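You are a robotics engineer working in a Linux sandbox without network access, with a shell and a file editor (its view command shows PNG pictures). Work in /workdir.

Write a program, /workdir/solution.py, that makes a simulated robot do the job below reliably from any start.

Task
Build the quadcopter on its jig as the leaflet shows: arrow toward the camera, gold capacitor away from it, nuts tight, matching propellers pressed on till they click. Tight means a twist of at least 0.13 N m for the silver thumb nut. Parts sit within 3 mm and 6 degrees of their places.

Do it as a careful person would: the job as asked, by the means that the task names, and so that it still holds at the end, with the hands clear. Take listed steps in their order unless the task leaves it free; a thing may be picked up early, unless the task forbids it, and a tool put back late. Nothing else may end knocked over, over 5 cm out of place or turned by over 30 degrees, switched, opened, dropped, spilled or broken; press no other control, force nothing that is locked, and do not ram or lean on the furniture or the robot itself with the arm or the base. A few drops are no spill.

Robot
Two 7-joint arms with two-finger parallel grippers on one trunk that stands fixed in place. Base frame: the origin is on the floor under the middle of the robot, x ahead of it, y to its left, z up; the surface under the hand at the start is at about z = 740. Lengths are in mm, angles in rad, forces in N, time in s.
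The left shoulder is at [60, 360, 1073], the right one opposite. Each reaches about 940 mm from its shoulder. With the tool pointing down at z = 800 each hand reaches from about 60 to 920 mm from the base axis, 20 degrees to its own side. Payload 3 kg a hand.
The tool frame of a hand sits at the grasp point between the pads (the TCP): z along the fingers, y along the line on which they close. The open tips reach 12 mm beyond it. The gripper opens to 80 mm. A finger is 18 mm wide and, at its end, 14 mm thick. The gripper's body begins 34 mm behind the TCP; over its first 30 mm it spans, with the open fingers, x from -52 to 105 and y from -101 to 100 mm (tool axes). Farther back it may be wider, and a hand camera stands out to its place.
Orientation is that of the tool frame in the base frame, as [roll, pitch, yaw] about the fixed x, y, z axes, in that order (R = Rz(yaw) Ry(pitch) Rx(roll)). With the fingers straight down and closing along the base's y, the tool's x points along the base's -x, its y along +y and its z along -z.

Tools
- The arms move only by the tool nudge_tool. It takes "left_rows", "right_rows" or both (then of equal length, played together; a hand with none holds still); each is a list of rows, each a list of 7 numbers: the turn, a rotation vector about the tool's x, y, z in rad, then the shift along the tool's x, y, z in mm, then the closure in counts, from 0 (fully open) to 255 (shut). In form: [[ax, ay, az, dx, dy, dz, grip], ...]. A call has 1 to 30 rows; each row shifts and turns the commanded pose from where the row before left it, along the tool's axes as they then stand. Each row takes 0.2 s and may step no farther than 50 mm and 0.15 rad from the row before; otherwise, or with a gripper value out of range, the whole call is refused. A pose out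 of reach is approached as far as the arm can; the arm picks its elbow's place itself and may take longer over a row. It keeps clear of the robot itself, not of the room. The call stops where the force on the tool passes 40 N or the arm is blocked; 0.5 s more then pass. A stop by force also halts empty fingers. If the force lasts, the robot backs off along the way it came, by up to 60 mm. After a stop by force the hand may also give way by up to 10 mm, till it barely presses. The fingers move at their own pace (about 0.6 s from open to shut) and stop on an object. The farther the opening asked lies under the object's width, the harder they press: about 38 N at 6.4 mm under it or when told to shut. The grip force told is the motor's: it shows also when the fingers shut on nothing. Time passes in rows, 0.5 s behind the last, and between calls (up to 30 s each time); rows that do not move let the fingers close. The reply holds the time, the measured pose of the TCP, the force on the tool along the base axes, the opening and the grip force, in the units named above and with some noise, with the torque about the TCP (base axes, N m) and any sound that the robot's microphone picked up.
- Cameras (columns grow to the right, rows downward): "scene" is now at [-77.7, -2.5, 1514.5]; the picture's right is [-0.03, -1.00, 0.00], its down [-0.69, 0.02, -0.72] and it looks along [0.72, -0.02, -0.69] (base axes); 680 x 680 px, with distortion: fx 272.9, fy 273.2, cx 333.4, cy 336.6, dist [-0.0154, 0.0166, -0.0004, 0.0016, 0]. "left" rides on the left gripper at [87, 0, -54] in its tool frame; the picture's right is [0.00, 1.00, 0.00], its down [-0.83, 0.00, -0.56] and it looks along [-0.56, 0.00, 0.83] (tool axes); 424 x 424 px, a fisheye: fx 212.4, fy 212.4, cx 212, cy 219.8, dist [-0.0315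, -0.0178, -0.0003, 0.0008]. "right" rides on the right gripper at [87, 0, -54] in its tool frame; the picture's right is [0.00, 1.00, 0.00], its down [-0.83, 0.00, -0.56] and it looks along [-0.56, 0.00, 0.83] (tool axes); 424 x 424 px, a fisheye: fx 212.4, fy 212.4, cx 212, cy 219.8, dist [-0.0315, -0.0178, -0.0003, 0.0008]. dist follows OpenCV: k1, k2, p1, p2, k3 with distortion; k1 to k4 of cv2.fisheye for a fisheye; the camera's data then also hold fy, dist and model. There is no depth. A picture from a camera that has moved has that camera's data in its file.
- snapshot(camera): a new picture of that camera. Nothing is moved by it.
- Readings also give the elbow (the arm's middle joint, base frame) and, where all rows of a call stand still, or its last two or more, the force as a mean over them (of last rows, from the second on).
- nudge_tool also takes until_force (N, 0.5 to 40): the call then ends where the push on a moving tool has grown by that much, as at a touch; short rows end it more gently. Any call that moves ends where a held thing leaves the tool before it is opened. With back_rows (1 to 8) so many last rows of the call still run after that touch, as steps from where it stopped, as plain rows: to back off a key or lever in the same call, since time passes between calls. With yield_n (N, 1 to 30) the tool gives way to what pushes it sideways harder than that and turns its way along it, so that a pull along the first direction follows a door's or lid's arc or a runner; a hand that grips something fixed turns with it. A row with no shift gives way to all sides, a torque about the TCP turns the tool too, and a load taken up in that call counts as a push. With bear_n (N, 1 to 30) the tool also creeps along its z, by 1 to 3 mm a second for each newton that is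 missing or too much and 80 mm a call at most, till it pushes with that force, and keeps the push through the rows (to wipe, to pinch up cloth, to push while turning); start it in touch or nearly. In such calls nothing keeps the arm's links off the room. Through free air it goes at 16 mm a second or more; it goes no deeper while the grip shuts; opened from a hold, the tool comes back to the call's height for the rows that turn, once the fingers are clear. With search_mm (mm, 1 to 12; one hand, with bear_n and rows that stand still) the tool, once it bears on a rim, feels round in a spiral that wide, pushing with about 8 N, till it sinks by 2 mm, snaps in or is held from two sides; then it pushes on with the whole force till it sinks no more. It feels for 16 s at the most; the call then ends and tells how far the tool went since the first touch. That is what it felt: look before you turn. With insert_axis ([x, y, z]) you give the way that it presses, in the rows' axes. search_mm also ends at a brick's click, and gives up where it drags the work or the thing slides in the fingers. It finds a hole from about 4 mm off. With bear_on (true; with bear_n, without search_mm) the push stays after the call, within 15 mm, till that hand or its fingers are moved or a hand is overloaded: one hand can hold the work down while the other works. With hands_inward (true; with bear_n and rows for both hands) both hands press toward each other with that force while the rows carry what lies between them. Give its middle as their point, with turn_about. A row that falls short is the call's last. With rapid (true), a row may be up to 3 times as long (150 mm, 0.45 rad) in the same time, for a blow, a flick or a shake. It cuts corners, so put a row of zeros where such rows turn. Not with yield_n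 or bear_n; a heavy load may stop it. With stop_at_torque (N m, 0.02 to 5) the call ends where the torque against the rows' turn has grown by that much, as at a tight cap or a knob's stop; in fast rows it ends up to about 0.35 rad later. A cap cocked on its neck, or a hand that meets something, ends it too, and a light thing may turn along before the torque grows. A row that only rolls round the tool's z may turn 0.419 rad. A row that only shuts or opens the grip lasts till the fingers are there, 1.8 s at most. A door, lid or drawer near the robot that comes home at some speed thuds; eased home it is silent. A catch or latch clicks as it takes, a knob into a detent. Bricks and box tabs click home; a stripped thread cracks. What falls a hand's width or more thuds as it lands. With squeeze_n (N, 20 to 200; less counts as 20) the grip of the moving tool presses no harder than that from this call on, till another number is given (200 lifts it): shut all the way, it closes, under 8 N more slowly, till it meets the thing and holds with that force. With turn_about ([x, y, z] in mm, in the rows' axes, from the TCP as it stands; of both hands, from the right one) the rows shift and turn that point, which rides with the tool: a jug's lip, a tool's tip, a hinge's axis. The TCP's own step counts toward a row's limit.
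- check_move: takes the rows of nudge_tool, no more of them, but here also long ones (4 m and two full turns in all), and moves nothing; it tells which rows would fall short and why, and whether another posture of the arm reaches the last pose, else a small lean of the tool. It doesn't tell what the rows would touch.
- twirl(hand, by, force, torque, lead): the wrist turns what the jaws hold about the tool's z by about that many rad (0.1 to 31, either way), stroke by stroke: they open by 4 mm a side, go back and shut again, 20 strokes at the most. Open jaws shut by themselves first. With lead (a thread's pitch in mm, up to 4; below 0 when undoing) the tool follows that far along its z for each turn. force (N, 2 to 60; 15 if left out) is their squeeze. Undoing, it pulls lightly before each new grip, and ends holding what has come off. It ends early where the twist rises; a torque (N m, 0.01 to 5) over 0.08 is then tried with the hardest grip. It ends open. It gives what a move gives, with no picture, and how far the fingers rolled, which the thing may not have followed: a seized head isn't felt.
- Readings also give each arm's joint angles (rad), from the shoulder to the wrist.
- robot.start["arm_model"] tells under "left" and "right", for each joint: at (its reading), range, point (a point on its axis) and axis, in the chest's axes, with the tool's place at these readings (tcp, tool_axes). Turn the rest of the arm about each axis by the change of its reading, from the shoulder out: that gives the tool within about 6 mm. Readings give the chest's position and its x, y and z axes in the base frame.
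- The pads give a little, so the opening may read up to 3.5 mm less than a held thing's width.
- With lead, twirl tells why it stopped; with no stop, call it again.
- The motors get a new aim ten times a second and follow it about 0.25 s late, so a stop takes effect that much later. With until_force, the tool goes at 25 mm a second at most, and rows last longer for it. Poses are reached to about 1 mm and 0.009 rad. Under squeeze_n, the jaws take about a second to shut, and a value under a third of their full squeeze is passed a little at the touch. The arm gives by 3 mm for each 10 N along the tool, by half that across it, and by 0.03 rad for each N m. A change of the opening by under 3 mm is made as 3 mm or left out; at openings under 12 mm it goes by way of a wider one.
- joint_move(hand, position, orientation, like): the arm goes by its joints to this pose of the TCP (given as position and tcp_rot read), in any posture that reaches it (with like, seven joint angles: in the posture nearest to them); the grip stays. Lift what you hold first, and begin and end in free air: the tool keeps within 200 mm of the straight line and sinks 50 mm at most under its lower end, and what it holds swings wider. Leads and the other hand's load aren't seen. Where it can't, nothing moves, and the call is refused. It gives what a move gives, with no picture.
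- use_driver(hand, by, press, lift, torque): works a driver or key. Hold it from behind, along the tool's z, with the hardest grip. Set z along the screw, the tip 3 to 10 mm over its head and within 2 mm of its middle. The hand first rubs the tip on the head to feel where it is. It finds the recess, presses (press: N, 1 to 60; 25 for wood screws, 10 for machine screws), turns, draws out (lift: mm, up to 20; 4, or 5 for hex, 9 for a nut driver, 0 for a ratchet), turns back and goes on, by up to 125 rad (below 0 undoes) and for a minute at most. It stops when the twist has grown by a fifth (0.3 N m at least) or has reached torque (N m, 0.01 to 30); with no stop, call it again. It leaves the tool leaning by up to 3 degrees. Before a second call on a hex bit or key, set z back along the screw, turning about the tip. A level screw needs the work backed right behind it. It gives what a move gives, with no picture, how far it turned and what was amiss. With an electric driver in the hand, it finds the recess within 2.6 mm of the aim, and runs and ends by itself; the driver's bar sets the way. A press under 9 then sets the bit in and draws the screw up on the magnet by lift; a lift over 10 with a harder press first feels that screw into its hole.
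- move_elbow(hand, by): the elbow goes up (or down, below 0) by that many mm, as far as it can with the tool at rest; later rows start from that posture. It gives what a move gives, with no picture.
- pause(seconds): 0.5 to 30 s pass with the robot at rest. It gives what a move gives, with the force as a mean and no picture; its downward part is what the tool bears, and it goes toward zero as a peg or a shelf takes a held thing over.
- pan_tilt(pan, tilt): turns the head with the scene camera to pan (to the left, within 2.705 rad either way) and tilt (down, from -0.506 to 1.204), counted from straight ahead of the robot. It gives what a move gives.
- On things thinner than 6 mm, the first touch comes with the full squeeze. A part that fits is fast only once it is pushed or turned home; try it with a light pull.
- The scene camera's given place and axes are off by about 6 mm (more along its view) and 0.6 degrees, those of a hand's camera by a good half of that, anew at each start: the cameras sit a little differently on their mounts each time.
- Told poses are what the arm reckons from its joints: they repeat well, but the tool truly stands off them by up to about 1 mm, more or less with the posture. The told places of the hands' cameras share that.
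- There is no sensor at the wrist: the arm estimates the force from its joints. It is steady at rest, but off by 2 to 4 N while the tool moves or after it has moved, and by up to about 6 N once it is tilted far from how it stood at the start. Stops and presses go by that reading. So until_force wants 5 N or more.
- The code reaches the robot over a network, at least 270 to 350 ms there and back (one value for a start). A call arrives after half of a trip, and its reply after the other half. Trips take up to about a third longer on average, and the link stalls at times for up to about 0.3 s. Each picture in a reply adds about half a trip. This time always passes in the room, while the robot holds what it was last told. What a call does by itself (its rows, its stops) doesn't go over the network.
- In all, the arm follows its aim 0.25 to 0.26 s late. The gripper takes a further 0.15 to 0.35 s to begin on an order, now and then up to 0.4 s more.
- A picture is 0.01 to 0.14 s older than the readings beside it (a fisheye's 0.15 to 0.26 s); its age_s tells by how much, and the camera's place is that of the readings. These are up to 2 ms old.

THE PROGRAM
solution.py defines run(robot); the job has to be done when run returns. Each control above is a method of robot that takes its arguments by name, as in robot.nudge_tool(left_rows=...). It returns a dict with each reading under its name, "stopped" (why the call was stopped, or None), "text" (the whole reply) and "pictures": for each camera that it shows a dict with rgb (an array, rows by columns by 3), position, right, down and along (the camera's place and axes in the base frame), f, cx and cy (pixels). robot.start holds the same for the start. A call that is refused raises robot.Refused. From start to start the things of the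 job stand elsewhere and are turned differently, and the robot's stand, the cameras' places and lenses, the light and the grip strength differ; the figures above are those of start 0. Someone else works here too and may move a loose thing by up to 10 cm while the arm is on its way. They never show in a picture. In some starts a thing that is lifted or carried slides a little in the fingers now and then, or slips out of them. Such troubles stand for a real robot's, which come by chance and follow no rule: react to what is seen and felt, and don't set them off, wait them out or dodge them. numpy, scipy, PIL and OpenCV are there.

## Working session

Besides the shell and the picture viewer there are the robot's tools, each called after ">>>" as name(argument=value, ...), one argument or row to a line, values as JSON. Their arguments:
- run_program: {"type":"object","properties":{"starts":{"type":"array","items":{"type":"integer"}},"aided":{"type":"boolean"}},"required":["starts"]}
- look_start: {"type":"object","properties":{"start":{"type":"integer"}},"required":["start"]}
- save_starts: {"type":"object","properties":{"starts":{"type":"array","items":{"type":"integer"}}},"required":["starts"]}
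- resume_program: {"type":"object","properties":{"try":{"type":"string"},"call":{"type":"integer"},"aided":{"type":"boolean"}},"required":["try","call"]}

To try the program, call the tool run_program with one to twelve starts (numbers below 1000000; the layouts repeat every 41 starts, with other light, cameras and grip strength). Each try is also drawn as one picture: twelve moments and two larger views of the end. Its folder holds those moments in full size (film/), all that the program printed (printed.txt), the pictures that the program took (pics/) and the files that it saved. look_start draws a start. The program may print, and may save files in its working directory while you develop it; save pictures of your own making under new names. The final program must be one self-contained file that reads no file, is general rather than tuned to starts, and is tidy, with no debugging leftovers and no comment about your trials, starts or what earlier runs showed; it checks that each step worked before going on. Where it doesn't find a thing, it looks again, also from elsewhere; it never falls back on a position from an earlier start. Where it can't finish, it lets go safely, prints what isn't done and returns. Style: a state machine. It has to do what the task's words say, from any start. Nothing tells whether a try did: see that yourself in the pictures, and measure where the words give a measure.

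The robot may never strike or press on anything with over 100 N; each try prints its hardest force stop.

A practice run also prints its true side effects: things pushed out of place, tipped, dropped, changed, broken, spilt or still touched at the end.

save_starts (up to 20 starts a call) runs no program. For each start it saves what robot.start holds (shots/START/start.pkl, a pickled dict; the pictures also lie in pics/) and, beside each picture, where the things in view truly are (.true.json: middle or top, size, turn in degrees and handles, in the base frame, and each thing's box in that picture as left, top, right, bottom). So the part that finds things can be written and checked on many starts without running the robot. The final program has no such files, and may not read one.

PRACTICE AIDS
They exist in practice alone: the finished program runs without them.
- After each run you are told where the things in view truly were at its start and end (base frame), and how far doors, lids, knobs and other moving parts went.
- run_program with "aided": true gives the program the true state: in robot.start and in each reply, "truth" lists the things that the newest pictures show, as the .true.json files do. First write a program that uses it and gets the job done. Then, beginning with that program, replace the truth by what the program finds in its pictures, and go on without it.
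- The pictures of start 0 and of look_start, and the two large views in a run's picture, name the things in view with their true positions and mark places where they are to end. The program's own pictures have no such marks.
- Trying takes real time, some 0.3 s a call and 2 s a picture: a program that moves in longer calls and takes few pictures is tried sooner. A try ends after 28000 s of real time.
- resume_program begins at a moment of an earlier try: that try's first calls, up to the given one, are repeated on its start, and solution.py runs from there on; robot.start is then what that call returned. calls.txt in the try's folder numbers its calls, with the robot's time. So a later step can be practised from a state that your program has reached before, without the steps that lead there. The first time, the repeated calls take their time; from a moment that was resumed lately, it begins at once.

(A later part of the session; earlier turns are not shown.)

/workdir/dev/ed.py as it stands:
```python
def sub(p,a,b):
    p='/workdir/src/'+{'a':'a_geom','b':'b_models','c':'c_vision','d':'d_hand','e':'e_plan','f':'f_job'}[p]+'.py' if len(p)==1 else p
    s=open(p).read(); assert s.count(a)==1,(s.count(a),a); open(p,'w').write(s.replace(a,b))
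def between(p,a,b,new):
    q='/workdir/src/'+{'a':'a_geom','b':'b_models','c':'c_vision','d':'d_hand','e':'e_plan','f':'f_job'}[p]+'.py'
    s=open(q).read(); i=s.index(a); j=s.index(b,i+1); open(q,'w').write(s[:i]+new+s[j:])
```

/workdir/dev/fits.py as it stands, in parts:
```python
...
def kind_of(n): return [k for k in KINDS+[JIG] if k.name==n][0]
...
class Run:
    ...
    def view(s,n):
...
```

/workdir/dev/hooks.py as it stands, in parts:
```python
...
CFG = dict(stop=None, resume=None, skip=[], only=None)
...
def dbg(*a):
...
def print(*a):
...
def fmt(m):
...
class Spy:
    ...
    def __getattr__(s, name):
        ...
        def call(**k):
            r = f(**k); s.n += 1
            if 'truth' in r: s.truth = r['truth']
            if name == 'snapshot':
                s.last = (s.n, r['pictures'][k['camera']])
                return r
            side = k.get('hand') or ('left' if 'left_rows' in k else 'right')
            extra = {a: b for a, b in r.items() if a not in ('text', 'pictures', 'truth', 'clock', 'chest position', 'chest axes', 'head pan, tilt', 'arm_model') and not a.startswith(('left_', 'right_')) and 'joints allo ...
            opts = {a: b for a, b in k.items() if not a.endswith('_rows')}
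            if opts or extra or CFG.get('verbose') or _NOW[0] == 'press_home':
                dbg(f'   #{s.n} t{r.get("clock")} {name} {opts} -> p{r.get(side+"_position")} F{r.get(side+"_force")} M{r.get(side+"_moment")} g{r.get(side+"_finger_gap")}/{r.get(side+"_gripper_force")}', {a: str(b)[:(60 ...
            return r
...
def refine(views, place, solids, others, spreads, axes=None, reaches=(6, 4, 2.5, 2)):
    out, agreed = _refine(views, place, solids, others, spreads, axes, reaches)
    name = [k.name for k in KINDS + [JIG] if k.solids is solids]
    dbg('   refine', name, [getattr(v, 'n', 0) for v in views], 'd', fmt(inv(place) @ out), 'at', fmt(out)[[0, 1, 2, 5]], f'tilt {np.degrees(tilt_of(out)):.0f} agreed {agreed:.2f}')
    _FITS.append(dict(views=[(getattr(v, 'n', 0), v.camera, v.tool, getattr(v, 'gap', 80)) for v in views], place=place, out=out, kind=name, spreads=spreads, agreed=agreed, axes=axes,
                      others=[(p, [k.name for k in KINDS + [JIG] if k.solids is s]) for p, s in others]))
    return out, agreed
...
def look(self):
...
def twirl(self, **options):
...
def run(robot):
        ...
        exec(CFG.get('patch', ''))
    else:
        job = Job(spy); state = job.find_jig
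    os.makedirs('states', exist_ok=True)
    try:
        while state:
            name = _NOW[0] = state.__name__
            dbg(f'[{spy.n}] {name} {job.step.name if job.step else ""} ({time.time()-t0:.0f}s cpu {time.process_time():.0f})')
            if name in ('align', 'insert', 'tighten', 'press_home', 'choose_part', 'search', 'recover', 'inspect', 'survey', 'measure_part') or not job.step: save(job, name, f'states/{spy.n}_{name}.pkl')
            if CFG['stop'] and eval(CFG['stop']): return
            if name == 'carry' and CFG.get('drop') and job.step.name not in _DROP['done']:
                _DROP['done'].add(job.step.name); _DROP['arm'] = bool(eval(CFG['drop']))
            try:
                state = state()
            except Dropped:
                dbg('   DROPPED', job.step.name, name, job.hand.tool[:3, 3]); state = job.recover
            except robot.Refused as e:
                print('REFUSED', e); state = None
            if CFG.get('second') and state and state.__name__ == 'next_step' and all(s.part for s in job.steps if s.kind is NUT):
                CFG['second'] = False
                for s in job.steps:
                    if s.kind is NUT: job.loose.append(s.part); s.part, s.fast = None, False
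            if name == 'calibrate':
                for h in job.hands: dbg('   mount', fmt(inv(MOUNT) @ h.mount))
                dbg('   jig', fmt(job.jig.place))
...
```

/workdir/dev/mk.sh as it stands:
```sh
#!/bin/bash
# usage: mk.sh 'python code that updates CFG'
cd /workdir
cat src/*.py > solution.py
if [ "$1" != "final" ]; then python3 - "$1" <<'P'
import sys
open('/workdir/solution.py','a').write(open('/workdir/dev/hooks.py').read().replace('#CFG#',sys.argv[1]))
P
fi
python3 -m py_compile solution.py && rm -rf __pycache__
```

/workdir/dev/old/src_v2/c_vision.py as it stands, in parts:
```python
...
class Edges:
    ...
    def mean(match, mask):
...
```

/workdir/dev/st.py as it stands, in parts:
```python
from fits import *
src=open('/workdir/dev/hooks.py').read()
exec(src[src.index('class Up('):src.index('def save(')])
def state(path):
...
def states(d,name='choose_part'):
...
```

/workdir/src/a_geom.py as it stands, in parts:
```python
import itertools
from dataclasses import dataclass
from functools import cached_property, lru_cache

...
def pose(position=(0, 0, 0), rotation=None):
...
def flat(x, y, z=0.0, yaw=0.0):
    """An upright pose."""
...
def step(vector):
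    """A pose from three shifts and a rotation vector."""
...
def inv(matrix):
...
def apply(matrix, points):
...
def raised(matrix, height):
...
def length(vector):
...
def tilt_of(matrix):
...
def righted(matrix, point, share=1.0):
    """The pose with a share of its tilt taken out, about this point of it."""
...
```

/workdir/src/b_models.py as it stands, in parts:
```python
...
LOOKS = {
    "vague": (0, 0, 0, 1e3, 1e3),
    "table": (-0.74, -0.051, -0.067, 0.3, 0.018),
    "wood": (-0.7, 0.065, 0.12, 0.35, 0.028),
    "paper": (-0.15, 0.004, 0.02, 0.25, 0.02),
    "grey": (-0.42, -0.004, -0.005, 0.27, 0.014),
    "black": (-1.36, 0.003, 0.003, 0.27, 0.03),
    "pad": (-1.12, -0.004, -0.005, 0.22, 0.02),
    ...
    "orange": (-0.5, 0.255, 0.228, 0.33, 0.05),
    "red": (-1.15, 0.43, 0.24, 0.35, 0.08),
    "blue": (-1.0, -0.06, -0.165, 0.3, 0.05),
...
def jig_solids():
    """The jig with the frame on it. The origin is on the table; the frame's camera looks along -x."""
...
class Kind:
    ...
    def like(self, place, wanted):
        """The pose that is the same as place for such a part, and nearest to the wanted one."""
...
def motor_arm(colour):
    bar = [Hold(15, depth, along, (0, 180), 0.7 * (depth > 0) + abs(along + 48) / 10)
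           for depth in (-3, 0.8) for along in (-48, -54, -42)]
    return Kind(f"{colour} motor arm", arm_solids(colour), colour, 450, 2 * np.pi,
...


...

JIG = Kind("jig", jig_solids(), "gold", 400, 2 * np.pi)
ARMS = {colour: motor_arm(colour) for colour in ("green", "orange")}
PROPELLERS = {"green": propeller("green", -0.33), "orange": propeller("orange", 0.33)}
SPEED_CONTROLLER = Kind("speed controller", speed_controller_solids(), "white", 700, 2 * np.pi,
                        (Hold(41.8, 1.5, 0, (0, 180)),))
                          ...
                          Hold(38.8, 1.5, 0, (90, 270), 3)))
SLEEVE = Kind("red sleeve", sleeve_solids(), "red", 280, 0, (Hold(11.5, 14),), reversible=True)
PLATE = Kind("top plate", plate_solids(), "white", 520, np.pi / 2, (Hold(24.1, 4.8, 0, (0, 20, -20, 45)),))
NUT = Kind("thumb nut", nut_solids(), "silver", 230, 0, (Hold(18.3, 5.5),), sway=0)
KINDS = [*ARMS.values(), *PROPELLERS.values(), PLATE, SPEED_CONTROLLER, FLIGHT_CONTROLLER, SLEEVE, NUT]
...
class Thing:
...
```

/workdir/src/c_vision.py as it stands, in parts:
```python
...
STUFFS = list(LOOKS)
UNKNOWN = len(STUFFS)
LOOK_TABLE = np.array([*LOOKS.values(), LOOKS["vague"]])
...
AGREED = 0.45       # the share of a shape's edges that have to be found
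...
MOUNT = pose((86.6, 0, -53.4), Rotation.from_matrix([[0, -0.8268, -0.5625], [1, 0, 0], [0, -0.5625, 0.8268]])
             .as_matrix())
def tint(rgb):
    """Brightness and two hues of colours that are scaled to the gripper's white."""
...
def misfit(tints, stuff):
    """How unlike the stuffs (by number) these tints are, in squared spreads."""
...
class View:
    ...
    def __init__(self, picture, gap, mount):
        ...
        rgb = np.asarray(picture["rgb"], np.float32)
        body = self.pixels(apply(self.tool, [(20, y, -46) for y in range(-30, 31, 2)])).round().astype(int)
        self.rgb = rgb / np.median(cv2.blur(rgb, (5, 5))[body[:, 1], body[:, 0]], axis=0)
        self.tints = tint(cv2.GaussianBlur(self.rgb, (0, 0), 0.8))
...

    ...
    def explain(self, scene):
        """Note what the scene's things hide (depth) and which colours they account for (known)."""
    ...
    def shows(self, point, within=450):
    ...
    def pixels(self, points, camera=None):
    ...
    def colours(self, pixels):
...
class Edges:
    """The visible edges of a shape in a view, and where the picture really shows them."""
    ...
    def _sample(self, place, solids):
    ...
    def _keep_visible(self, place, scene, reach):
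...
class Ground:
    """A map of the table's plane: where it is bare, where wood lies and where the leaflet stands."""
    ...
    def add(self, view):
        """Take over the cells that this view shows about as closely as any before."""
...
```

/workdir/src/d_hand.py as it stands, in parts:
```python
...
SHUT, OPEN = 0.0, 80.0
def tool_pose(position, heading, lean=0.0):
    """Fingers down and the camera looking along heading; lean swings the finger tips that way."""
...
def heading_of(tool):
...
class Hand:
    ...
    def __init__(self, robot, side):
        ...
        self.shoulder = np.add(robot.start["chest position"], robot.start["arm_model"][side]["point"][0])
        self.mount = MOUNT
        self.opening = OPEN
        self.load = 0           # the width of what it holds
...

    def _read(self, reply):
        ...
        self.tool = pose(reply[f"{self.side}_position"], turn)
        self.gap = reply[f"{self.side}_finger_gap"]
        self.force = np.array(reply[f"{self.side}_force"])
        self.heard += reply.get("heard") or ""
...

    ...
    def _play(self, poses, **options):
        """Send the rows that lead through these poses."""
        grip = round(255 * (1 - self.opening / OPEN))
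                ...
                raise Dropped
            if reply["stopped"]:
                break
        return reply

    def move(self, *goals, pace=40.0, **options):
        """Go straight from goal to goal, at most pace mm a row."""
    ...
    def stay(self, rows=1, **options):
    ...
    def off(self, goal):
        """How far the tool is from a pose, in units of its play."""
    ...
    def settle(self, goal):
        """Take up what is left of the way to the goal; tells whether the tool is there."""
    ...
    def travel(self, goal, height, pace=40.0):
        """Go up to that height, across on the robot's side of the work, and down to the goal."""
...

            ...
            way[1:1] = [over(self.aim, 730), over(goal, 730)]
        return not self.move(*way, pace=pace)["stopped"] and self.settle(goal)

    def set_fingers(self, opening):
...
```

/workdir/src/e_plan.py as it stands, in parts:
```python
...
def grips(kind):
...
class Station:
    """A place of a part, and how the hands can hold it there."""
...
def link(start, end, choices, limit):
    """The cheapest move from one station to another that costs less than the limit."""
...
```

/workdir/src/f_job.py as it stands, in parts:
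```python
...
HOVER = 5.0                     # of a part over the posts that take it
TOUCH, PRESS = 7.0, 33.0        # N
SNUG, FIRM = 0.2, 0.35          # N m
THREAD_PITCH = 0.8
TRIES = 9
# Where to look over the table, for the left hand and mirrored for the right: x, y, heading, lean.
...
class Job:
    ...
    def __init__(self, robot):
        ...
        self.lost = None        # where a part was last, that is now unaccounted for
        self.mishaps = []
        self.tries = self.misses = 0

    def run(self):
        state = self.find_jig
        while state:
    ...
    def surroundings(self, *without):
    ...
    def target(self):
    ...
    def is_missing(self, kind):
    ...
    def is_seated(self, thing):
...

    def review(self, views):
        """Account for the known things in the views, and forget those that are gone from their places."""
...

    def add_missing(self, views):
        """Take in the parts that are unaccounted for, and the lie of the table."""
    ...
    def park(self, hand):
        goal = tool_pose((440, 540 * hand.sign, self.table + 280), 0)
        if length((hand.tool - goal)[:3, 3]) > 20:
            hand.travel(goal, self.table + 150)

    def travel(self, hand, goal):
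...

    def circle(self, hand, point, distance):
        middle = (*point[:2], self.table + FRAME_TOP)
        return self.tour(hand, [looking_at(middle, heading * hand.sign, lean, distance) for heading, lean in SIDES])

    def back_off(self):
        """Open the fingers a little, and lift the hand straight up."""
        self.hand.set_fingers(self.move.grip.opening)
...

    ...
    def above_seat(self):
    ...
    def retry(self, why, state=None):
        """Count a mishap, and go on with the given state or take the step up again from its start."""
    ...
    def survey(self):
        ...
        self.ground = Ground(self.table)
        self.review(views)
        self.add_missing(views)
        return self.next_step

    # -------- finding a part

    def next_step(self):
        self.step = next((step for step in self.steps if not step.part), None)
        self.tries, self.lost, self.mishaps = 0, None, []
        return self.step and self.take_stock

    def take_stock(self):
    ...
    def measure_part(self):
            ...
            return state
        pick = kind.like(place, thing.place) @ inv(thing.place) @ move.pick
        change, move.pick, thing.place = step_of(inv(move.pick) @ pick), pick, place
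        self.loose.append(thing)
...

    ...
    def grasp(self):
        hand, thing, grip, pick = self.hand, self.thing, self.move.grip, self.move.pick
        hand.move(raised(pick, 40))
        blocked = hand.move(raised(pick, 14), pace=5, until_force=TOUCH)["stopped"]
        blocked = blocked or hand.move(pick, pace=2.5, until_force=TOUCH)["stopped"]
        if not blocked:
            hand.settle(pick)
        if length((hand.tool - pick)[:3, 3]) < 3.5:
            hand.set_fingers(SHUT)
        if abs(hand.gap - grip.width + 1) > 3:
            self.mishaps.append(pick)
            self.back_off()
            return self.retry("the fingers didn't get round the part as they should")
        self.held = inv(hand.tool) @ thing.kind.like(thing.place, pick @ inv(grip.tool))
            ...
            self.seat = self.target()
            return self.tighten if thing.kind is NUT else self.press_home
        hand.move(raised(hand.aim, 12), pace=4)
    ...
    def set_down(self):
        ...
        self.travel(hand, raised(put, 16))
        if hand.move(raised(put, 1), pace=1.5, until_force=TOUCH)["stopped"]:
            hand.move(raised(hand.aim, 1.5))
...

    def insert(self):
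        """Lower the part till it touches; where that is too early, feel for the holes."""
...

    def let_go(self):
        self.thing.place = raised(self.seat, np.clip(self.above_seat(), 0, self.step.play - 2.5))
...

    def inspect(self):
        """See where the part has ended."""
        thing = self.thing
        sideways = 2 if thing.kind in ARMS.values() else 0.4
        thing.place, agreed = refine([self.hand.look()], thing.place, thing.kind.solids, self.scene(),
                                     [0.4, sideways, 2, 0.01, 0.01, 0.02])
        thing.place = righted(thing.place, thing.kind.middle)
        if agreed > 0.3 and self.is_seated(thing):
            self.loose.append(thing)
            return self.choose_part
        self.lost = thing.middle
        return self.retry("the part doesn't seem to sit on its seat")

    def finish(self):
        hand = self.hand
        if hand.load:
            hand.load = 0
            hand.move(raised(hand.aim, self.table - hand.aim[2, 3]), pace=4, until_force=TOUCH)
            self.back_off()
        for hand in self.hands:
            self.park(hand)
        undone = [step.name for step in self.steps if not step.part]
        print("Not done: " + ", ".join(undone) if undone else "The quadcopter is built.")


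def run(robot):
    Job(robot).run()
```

```bash
cd /workdir/dev && export OMP_NUM_THREADS=1 && cat > t_looks.py <<'E'
from st import *
import collections
acc=collections.defaultdict(list)
for d in sys.argv[1:]:
    R=Run(d); seen=set()
    for f in R.fits:
        if not f['kind']: continue
        k=kind_of(f['kind'][0]); n=f['views'][-1][0]
        if f['agreed']<(0.18 if k is SLEEVE and tilt_of(f['out'])<0.02 else 0.6) or (n,k) in seen or f['spreads'][0]==1 or n<30: continue
        seen.add((n,k)); v=R.view(n)
        scene=[v.hand,(f['out'],k.solids)]+[(p,kind_of(nm[0]).solids) for p,nm in f['others'] if nm and length(p[:2,3]-f['out'][:2,3])<140]
        e=Edges.__new__(Edges); e.view=v; e._sample(f['out'],k.solids); e._keep_visible(f['out'],scene,2)
        if not len(e.pixels): continue
        for i,s in ((0,-2),(1,2)):
            t=tint(v.colours((e.pixels+s*e.normals)[:,None])[:,0])
            for st in np.unique(e.sides[:,i]):
                if st<UNKNOWN: acc[STUFFS[st]].append(t[e.sides[:,i]==st][::3])
pickle.dump(dict(acc),open('/tmp/looks.pkl','wb'))
for k,a in acc.items():
    a=np.vstack(a); p=np.percentile(a,[5,50,95],axis=0)
    print(f'{k:7s}',len(a),'L',p[:,0],'a',np.round(p[:,1]*100),'b',np.round(p[:,2]*100),LOOKS[k],'fit<8: %.2f'%(misfit(a,STUFFS.index(k))<8).mean())
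E
time python3 t_looks.py 020_start53 020_start54 020_start57 020_start62 020_start73 020_start75
```

```text
grey    15040 L [-1.38 -0.58 -0.16] a [-2. -0.  1.] b [-2. -1.  1.] (-0.42, -0.004, -0.005, 0.27, 0.014) fit<8: 0.82
black   16221 L [-1.97 -1.42 -0.92] a [-4.  0. 10.] b [-4.  1. 13.] (-1.36, 0.003, 0.003, 0.27, 0.03) fit<8: 0.81
steel   4045 L [-1.41 -0.33  0.16] a [-2. -0.  2.] b [-2.  0.  3.] (-0.3, 0, 0, 0.4, 0.02) fit<8: 0.89
gold    2275 L [-1.37 -0.66 -0.2 ] a [ 1.  8. 11.] b [ 3. 24. 30.] (-0.42, 0.088, 0.263, 0.3, 0.04) fit<8: 0.78
amber   2130 L [-1.08 -0.63 -0.34] a [11. 15. 18.] b [12. 19. 22.] (-0.55, 0.158, 0.194, 0.3, 0.04) fit<8: 0.96
green   2568 L [-1.05 -0.69 -0.38] a [-23. -20. -11.] b [ 8. 16. 20.] (-0.62, -0.2, 0.17, 0.33, 0.05) fit<8: 0.96
hole    2667 L [-2.52 -1.94 -1.03] a [-3.  1. 35.] b [-3.  2. 32.] (-1.8, 0.07, 0.08, 0.45, 0.1) fit<8: 0.89
orange  3929 L [-0.85 -0.54 -0.29] a [19. 25. 29.] b [15. 22. 27.] (-0.5, 0.255, 0.228, 0.33, 0.05) fit<8: 0.97
white   1672 L [-1.03 -0.18 -0.02] a [-2.  1.  1.] b [-5.  2.  3.] (-0.05, 0.004, 0.02, 0.27, 0.02) fit<8: 0.87
blue    989 L [-1.61 -1.16 -0.88] a [-12.  -5.   2.] b [-26. -13.   2.] (-1.0, -0.06, -0.165, 0.3, 0.05) fit<8: 0.80
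board   1054 L [-1.26 -1.01 -0.77] a [-25. -16.  -5.] b [ 3.  4. 15.] (-0.91, -0.175, 0.04, 0.3, 0.05) fit<8: 0.92
red     1930 L [-1.75 -1.25 -0.82] a [21. 38. 48.] b [ 9. 22. 29.] (-1.15, 0.43, 0.24, 0.35, 0.08) fit<8: 0.88
silver  1899 L [-0.19 -0.09  0.13] a [-0.  0.  1.] b [-0.  1.  1.] (-0.23, 0.005, 0.012, 0.3, 0.022) fit<8: 1.00
finger  25 L [-0.32 -0.2   0.03] a [-1. -0.  1.] b [-1. -0.  0.] (-0.04, -0.005, -0.005, 0.22, 0.018) fit<8: 1.00
pad     30 L [-1.49 -1.37 -1.11] a [1. 4. 7.] b [0. 3. 6.] (-1.12, -0.004, -0.005, 0.22, 0.02) fit<8: 0.33
real	0m32.126s
user	0m30.552s
sys	0m1.585s
```

```bash
cd /workdir/dev && export OMP_NUM_THREADS=1 && cat > t_refit.py <<'E'
from st import *
def refit(R,f):
    vs=[R.view(v[0]) for v in f['views']]
    others=[(p,kind_of(nm[0]).solids) for p,nm in f['others'] if nm]
    return vs,others
def setlook(**k):
    for s,l in k.items(): LOOK_TABLE[STUFFS.index(s)]=l
jobs=[]
for d in ['020_start53','020_start54','020_start57','020_start62','020_start73','020_start75']:
    R=Run(d)
    for f in R.fits:
        if f['kind']==['red sleeve'] and (f['spreads'][0] in (0.3,0.4)): jobs.append((f,*refit(R,f)))
for name,k in [('old',{}),('red',dict(red=(-1.3,0.38,0.21,0.38,0.095))),('red2',dict(red=(-1.3,0.36,0.2,0.38,0.11))),('+black',dict(red=(-1.3,0.38,0.21,0.38,0.095),black=(-1.48,0.01,0.008,0.33,0.04))),('+black2',dict(black=(-1.48,0.015,0.01,0.35,0.05)))]:
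    setlook(**k); out={0.3:[],0.4:[]}
    for f,vs,others in jobs:
        p,a=refine(vs,f['place'],SLEEVE.solids,others,f['spreads'],f['axes'],(5,3,2) if f['spreads'][0]==0.3 else (6,4,2.5,2)); out[f['spreads'][0]].append(a)
    print(name,'hand',np.percentile(out[0.3],[5,15,30,50]),'seat',np.percentile(out[0.4],[0,10,30,50]))
E
time python3 t_refit.py
```

```text
old hand [0.54 0.67 0.76 0.82] seat [0.19 0.37 0.59 0.66]
red hand [0.48 0.67 0.75 0.83] seat [0.39 0.57 0.76 0.78]
red2 hand [0.55 0.67 0.75 0.84] seat [0.55 0.63 0.75 0.8 ]
+black hand [0.48 0.67 0.75 0.83] seat [0.47 0.61 0.77 0.83]
+black2 hand [0.48 0.67 0.75 0.83] seat [0.48 0.66 0.8  0.82]
real	0m6.729s
user	0m6.009s
sys	0m0.744s
```

```bash
cd /workdir/dev && cp -r ../src /tmp/src_before_021 && cat > /tmp/e.py <<'E'
import sys; sys.path.insert(0,'/workdir/dev')
from ed import *
sub('b','"red": (-1.15, 0.43, 0.24, 0.35, 0.08)','"red": (-1.3, 0.37, 0.205, 0.38, 0.105)')
sub('b','"black": (-1.36, 0.003, 0.003, 0.27, 0.03)','"black": (-1.42, 0.005, 0.005, 0.3, 0.033)')
sub('b','for depth in (-3, 0.8) for along','for depth in (-3, 1.4) for along')
sub('b','''JIG = Kind("jig", jig_solids(), "gold", 400, 2 * np.pi)
''','''JIG = Kind("jig", jig_solids(), "gold", 400, 2 * np.pi)
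STAND = [solid for solid in JIG.solids if solid.stuff == "grey"]
FRAME = [solid for solid in JIG.solids if solid not in STAND]
''')
sub('c','''        body = self.pixels(apply(self.tool, [(20, y, -46) for y in range(-30, 31, 2)])).round().astype(int)
''','''        body = self.pixels([(20, y, -46) for y in range(-30, 31, 2)], MOUNT).round().astype(int)
''')
# hand
sub('d','''        self.mount = MOUNT
''','''        self.home = list(robot.start[f"{side}_joint angles"])
        self.mount = MOUNT
''')
sub('d','''        self.gap = reply[f"{self.side}_finger_gap"]
''','''        self.gap, self.joints = reply[f"{self.side}_finger_gap"], reply[f"{self.side}_joint angles"]
''')
sub('d','"""Send the rows that lead through these poses."""','"""Send the rows that lead through these poses; tells whether nothing held the tool up."""')
sub('d','''            if reply["stopped"]:
                break
        return reply
''','''            if reply["stopped"] or self.off(chain[-1]) > 10:
                return False
        return True
''')
sub('d','''        return not self.move(*way, pace=pace)["stopped"] and self.settle(goal)
''','''        return self.move(*way, pace=pace) and self.settle(goal)

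    def unwind(self):
        """Put the elbow back over the shoulder if it has wandered far; the tool has to be well clear of everything."""
        if abs(self.joints[2]) > 1:
            turn = Rotation.from_matrix(self.tool[:3, :3]).as_euler("xyz")
            with suppress(self.robot.Refused):
                self._read(self.robot.joint_move(hand=self.side, position=self.tool[:3, 3].tolist(),
                                                 orientation=turn.tolist(), like=self.home))
''')
sub('a','import itertools\n','import itertools\nfrom contextlib import suppress\n')
# job
sub('f','''        goal = tool_pose((440, 540 * hand.sign, self.table + 280), 0)
        if length((hand.tool - goal)[:3, 3]) > 20:
            hand.travel(goal, self.table + 150)
''','''        goal = tool_pose((640, 590 * hand.sign, self.table + 250), 0)
        if length((hand.tool - goal)[:3, 3]) > 20 and hand.travel(goal, self.table + 150):
            hand.unwind()
''')
sub('f','''        blocked = hand.move(raised(pick, 14), pace=5, until_force=TOUCH)["stopped"]
        blocked = blocked or hand.move(pick, pace=2.5, until_force=TOUCH)["stopped"]
        if not blocked:
            hand.settle(pick)
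        if length((hand.tool - pick)[:3, 3]) < 3.5:
            hand.set_fingers(SHUT)
        if abs(hand.gap - grip.width + 1) > 3:
            self.mishaps.append(pick)
            self.back_off()
            return self.retry(''','''        if not self.take_hold():
            self.mishaps.append(pick)
            self.back_off()
            return self.retry(''')
sub('f','''        hand.move(raised(pick, 40))
        if not self.take_hold''','''        if not self.take_hold''')
sub('f','''    def back_off(self):
''','''    def take_hold(self):
        """Lower the open fingers over the part and shut them; tells whether they are round it."""
        hand, pick = self.hand, self.move.pick
        hand.move(raised(pick, 40))
        if hand.move(raised(pick, 14), pace=5, until_force=TOUCH) and hand.move(pick, pace=2, until_force=TOUCH):
            hand.settle(pick)
        if length((hand.tool - pick)[:3, 3]) < 3.5:
            hand.set_fingers(SHUT)
        return abs(hand.gap - self.move.grip.width + 1) < 3

    def back_off(self):
''')
sub('f','''        if hand.move(raised(put, 1), pace=1.5, until_force=TOUCH)["stopped"]:''','''        if not hand.move(raised(put, 1), pace=1.5, until_force=TOUCH):''')
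sub('f','''        pick = kind.like(place, thing.place) @ inv(thing.place) @ move.pick
''','''        place = raised(place, max(self.table - 0.3 - apply(place, kind.frame)[:, 2].min(), 0))
        pick = kind.like(place, thing.place) @ inv(thing.place) @ move.pick
''')
between('f','    def insert(self):','    def let_go(self):','''    def sinks(self):
        """Lower the part again and again, so that a chamfer can lead it; tells whether it gets down to its seat."""
        stalls = 0
        while stalls < 2 and self.above_seat() > self.step.play:
            height = self.above_seat()
            self.hand.move(raised(self.hand.aim, -height - 2), pace=1.5, until_force=TOUCH)
            stalls += height - self.above_seat() < 0.5
        return stalls < 2

    def insert(self):
        """Lower the part onto its posts; where it lands on their tops, try it a little to each side."""
        hand, step_, start = self.hand, self.step, self.hand.aim
        for ahead, aside in SHIFTS:
            shifted = pose(apply(flat(0, 0, 0, heading_of(start)), (ahead, aside, 0))) @ start
            hand.settle(shifted)
            if self.sinks():
                return self.press_home if step_.base else self.let_go
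            hand.move(raised(hand.aim, start[2, 3] - hand.aim[2, 3]), pace=3)
        self.misses += 1
        return self.retry("the part doesn't go down on its posts", self.align if self.misses < 2 else self.set_aside)

    def press_home(self):
        """Press the propeller down harder and harder till it clicks, giving way to what pushes sideways."""
        hand = self.hand
        hand.heard = ""
        for _ in range(16):
            free = hand.move(pose((*0.08 * hand.force[:2], -2.5)) @ hand.aim, pace=1)
            if "snap" in hand.heard or hand.force[2] > PRESS or not free:
                break
        hand.stay(2)
        for _ in range(5):
            if hand.force[2] > TOUCH:
                hand.move(raised(hand.aim, 0.45 * hand.force[2]), pace=2)
        self.step.fast = "snap" in hand.heard
        return self.let_go if self.step.fast else self.retry("the propeller didn't click", self.let_go)

    def run_down(self):
        """Run the nut down with so light a grip that it leaves the motor arms movable."""
        total = 0
        while total < THREAD_TURN:
            rolled, _ = self.hand.twirl(by=min(THREAD_TURN - total + 0.1, 31), force=LIGHT_GRIP, lead=THREAD_PITCH)
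            total += max(rolled, 3)
        self.step.fast = True
        return self.let_go

    def tighten(self):
        """Turn the nut till it has resisted twice in a row, then give it a last stroke with the hardest grip."""
        hand, total, stops = self.hand, 0, 0
        while total < 70 and stops < 2:
            rolled, resisted = hand.twirl(by=5 if stops else 31, force=30, torque=SNUG, lead=THREAD_PITCH)
            total += max(rolled, 3)
            stops = (stops * (rolled < 1) + 1) * resisted
        if stops < 2:
            return self.retry("the nut doesn't get tight", self.let_go)
        hand.twirl(by=1.2, force=60, torque=FIRM)
        self.step.fast, self.step.play = True, 2.5
        return self.let_go

''')
sub('f','''            return self.tighten if thing.kind is NUT else self.press_home''','''            return self.press_home if self.step.base else self.tighten if self.clamping else self.run_down''')
sub('f','''THREAD_PITCH = 0.8
''','''THREAD_PITCH, THREAD_TURN = 0.8, 44.0       # mm a turn, and how many rad a nut has to go
LIGHT_GRIP = 8.0
# Where to try a part that doesn't go on at once, ahead of and beside where the pictures put its seat.
SHIFTS = [(0, 0), (-1.2, 0), (1.2, 0), (0, 1.1), (0, -1.1), (-2.2, 0), (2.2, 0)]
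''')
between('f','    def inspect(self):','    def finish(self):','''    def inspect(self):
        """See where the part has ended."""
        if self.find_seated([self.hand.look()], self.thing.place):
            return self.choose_part
        self.lost = self.thing.middle
        return self.retry("the part doesn't seem to sit on its seat")

    # -------- setting the motor arms straight

    def true_up(self):
        """See how the motors stand: against the frame while the nuts are loose, and then against the jig."""
        arms = [step for step in self.steps if step.kind in ARMS.values()]
        views = self.circle(self.hand, self.jig.place[:3, 3], 200, SIDES[:3])
        for arm in arms:
            place, agreed = refine(views, arm.part.place, arm.kind.solids, self.scene(arm.part),
                                   [0.6, 3, 0.4, 0.001, 0.001, 0.03])
            arm.part.place = place if agreed > AGREED else arm.part.place
        frame, _ = refine(views, self.jig.place, FRAME, self.scene(self.jig) + [(self.jig.place, STAND)],
                          [0.5, 0.5, 0.5, 0.001, 0.001, 0.02])
        offsets = [(inv((self.jig.place if self.clamping else frame) @ arm.seat) @ arm.part.place)[1, 3] for arm in arms]
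        if self.clamping:
            offsets = [(max(offsets) + min(offsets)) / 2]
        self.crooked = [(arm.part, offset) for arm, offset in zip(arms, offsets) if abs(offset) > 1.3]
        self.tries += 1
        if self.crooked and self.tries <= 5:
            return self.turn_arm
        if not self.clamping:
            for step_ in self.steps:
                if step_.kind is NUT:
                    self.loose.append(step_.part)
                    step_.part, step_.fast = None, False
        self.clamping, self.trued = True, self.clamping
        return self.next_step

    def turn_arm(self):
        """Take a motor arm by its motor, and push it across by as much as it is off."""
        self.thing, offset = self.crooked.pop()
        station = Station(self.thing.kind, self.thing.place, self.surroundings(self.thing))
        choices = [(hand, grip) for grip in grips(self.thing.kind) for hand in self.hands if grip.width > 20]
        self.move = link(station, station, choices, 90)
        if self.move:
            hand = self.hand = self.move.hand
            hand.opening = self.move.grip.opening
            if self.travel(hand, raised(self.move.pick, 40)) and self.take_hold():
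                start, way = hand.tool, -np.sign(offset) * self.thing.place[:3, 1]
                for _ in range(16):
                    if (hand.tool - start)[:3, 3] @ way < abs(offset) - 0.3 and -hand.force @ way < SIDE_PUSH:
                        hand.move(pose(1.5 * way) @ hand.aim)
                for _ in range(3):
                    if -hand.force @ way > 4:
                        hand.move(pose(0.3 * (hand.force @ way) * way) @ hand.aim)
            self.back_off()
        return self.turn_arm if self.crooked else self.true_up

''')
sub('f','TOUCH, PRESS = 7.0, 33.0        # N','TOUCH, SIDE_PUSH, PRESS = 7.0, 14.0, 33.0       # N')
sub('f','''    def circle(self, hand, point, distance):''','''    def circle(self, hand, point, distance, sides=SIDES):''')
sub('f','for heading, lean in SIDES])','for heading, lean in sides])')
sub('f','''        return self.step and self.take_stock
''','''        if self.step and self.step.base and not self.trued:
            return self.true_up
        return self.step and self.take_stock
''')
sub('f','''        self.mishaps = []
        self.tries = self.misses = 0
''','''        self.mishaps = []
        self.crooked = []       # the motor arms that are to be turned, with how far their motors are off
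        self.clamping = self.trued = False
        self.tries = self.misses = 0
''')
sub('f','''    def review(self, views):''','''    def find_seated(self, views, place):
        """Take in a part that the views show on the present seat, about this place; tells whether there is one."""
        kind = self.step.kind
        sideways = 2 if kind in ARMS.values() or self.step.base else 0.6
        place, agreed = refine(views, place, kind.solids, self.scene(), [0.6, sideways, 2, 0.01, 0.01, 0.02])
        thing = Thing(kind, righted(place, kind.middle))
        if agreed < 0.35 or not self.is_seated(thing):
            return False
        self.loose.append(thing)
        for view in views:
            view.explain([thing.shape])
        return True

    def review(self, views):''')
sub('f','''            self.review(views)
            self.add_missing(views)
            if not self.is_missing(self.step.kind):
''','''            self.review(views)
            near = [view for view in views if view.shows(self.target()[:3, 3], 260)]
            if near and not any(self.is_seated(thing) for thing in self.loose if thing.kind is self.step.kind):
                self.find_seated(near, raised(self.target(), self.step.play - 2.5))
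            self.add_missing(views)
            if not self.is_missing(self.step.kind):
''')
sub('/workdir/dev/hooks.py',"name = [k.name for k in KINDS + [JIG] if k.solids is solids]","name = [k.name for k in KINDS + [JIG] if k.solids is solids] or ['frame']")
sub('/workdir/dev/hooks.py',"""            if opts or extra or CFG.get('verbose') or _NOW[0] == 'press_home':""","""            extra.pop('stops so far', None)
            q = r.get(side + '_joint angles')
            if q and (abs(q[2]) > 1.1 or q[1] < 0) and s.n > 3: extra['q'] = q
            if opts or extra or CFG.get('verbose') or _NOW[0] in ('press_home', 'turn_arm'):""")
sub('/workdir/dev/hooks.py',"""            if name == 'calibrate':""","""            if name == 'true_up':
                dbg('   crooked', [(fmt(t.place)[:2], round(o, 1)) for t, o in job.crooked])
                if job.robot.truth: dbg('   TRUTH', [(t['name'][:6], t['centre'][:2], t['yaw']) for t in job.robot.truth if 'arm' in t['name'] or 'plate' in t['name']])
            if name == 'calibrate':""")
sub('/workdir/dev/hooks.py',"'survey', 'measure_part')","'survey', 'measure_part', 'true_up', 'run_down')")
E
python3 /tmp/e.py && cat > t_find.py <<'E'
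from st import *
for d in sys.argv[1:]:
    R=Run(d); ps=states(d,'survey')
    if not ps: continue
    job=state(ps[0]); n0=int(os.path.basename(ps[0]).split('_')[0]); n1=int(os.path.basename(states(d,'choose_part')[0]).split('_')[0])
    ns=[v[0] for v in R.views if n0<v[0]<=n1][:10]; t0=time.time()
    views=[R.view(n) for n in ns]; job.ground=Ground(job.table); job.review(views); job.add_missing(views)
    tr={(t['name'],tuple(t['centre'])) for v in R.views if v[0] in ns for t in v[4] or []}
    err=[min([length(t.middle-c) for nm,c in tr if nm.split()[-1]==t.kind.name.split()[-1]],default=99) for t in job.loose]
    print(d,len(job.loose),[k.name for k in KINDS if job.is_missing(k)],'worst',np.sort(err)[-4:],'%.0fs'%(time.time()-t0))
E
export OMP_NUM_THREADS=1; python3 t_find.py 020_start53 020_start54 020_start57 020_start62 020_start65 020_start73 020_start75; ls ../runs/020_start72/pics | head -40 | tr '\n' ' '
```

```text
020_start53 18 ['thumb nut'] worst [  2.5    3.05  60.03 119.79] 23s
020_start54 19 [] worst [  2.21  60.84 120.96 180.95] 25s
020_start57 19 [] worst [  2.9   58.97 118.91 178.95] 24s
020_start62 19 [] worst [  1.94  60.72 120.67 180.68] 25s
020_start65 19 [] worst [  1.84  60.14 120.3  180.39] 22s
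020_start73 18 ['thumb nut'] worst [ 2.28  2.38  2.39 62.08] 20s
020_start75 19 [] worst [  2.11  59.66 119.48 179.6 ] 26s
000_left.json 000_left.png 000_right.json 000_right.png 000_scene.json 000_scene.png 006_left.json 006_left.png 012_left.json 012_left.png 016_left.json 016_left.png 020_left.json 020_left.png 023_left.json 023_left.png 027_left.json 027_left.png 029_left.json 029_left.png 036_right.json 036_right.png 038_right.json 038_right.png 041_right.json 041_right.png 045_right.json 045_right.png 048_right.json 048_right.png 050_right.json 050_right.png 053_right.json 053_right.png 055_right.json 055_right.png 059_right.json 059_right.png 061_right.json 061_right.png 
```

```bash
cd /workdir && for s in 53 73; do grep -c "^    thumb nut" runs/020_start$s/log.txt;  grep -n "search" runs/020_start$s/log.txt | grep -v nudge; done; ls runs/020_start53/states | grep ^308; dev/mk.sh "CFG.update(resume='/workdir/runs/020_start53/states/308_choose_part.pkl', call0=308, patch='job.crooked=[]; job.clamping=job.trued=False\nfor h in job.hands: h.home=[0.25,0,0.1,2.2,0,0.95,0.35]; h.joints=robot.start[h.side+\" \".strip()+\"_joint angles\"]', stop='job.step.base and name==\"take_stock\"')"; python3 - <<'E'
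import sys; sys.path.insert(0,'/workdir/dev')
from st import *
j=state('/workdir/runs/020_start53/states/308_choose_part.pkl'); print(j.step.name,[t.kind.name for t in j.loose])
E
```

```text
4
7
362:[278] search far left nut (439s cpu 47)
308_choose_part.pkl
308_measure_part.pkl
far left nut ['green propeller', 'green propeller', 'orange propeller', 'orange propeller', 'thumb nut', 'thumb nut', 'thumb nut', 'thumb nut']
```

>>> resume_program(
  try="020_start53",
  call=308,
  aided=true,
)

```text
start 53: the program ran to its end; ended at 2278 s after 505 calls; force stops 0; side effects: none; picture: runs/024_start53/film.png
truly, at the start (base frame, mm): orange motor arm middle [679.0, 459.0, 778.0], turned 1.0 degrees; green motor arm middle [680.0, 399.0, 778.0], turned 1.0 degrees; orange motor arm middle [682.0, 279.0, 778.0], turned 1.0 degrees; green motor arm middle [681.0, 339.0, 778.0], turned 1.0 degrees; speed controller middle [773.0, -282.0, 763.0], turned -82.0 degrees; flight controller middle [858.0, -270.0, 763.0], turned -82.0 degrees; top plate middle [836.0, -400.0, 765.0], turned -82.0 degrees; red sleeve middle [688.0, -279.0, 763.0], turned -82.0 degrees; red sleeve middle [696.0, -338.0, 763.0], turned -82.0 degrees; red sleeve middle [704.0, -398.0, 763.0], turned -82.0 degrees; red sleeve middle [713.0, -457.0, 763.0], turned -82.0 degrees; small orange propeller middle [884.0, 340.0, 750.0], turned 14.0 degrees; small green propeller middle [833.0, 444.0, 750.0], turned 13.0 degrees; small orange propeller middle [882.0, 166.0, 750.0], turned -8.0 degrees; small green propeller middle [846.0, 260.0, 750.0], turned -32.0 degrees; silver thumb nut middle [623.0, -288.0, 755.0], turned -172.0 degrees
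truly, at the end (base frame, mm): orange motor arm middle [698.0, 55.0, 780.0], turned 133.0 degrees; green motor arm middle [696.0, -53.0, 780.0], turned -136.0 degrees; orange motor arm middle [804.0, -53.0, 780.0], turned -45.0 degrees; green motor arm middle [803.0, 54.0, 780.0], turned 46.0 degrees; speed controller middle [754.0, 0.0, 774.0], turned -90.0 degrees; flight controller middle [750.0, 0.0, 783.0], turned -90.0 degrees; top plate middle [750.0, 0.0, 806.0], turned -90.0 degrees; red sleeve middle [782.0, -32.0, 784.0], turned -63.0 degrees; red sleeve middle [718.0, -32.0, 784.0], turned -70.0 degrees; red sleeve middle [718.0, 33.0, 784.0], turned -86.0 degrees; small orange propeller middle [884.0, 340.0, 750.0], turned 14.0 degrees; small green propeller middle [833.0, 444.0, 750.0], turned 13.0 degrees; small orange propeller middle [882.0, 166.0, 750.0], turned -8.0 degrees; small green propeller middle [846.0, 260.0, 750.0], turned -32.0 degrees; silver thumb nut middle [782.0, 32.0, 809.0], turned 169.0 degrees; silver thumb nut middle [782.0, -32.0, 809.0], turned 143.0 degrees
```

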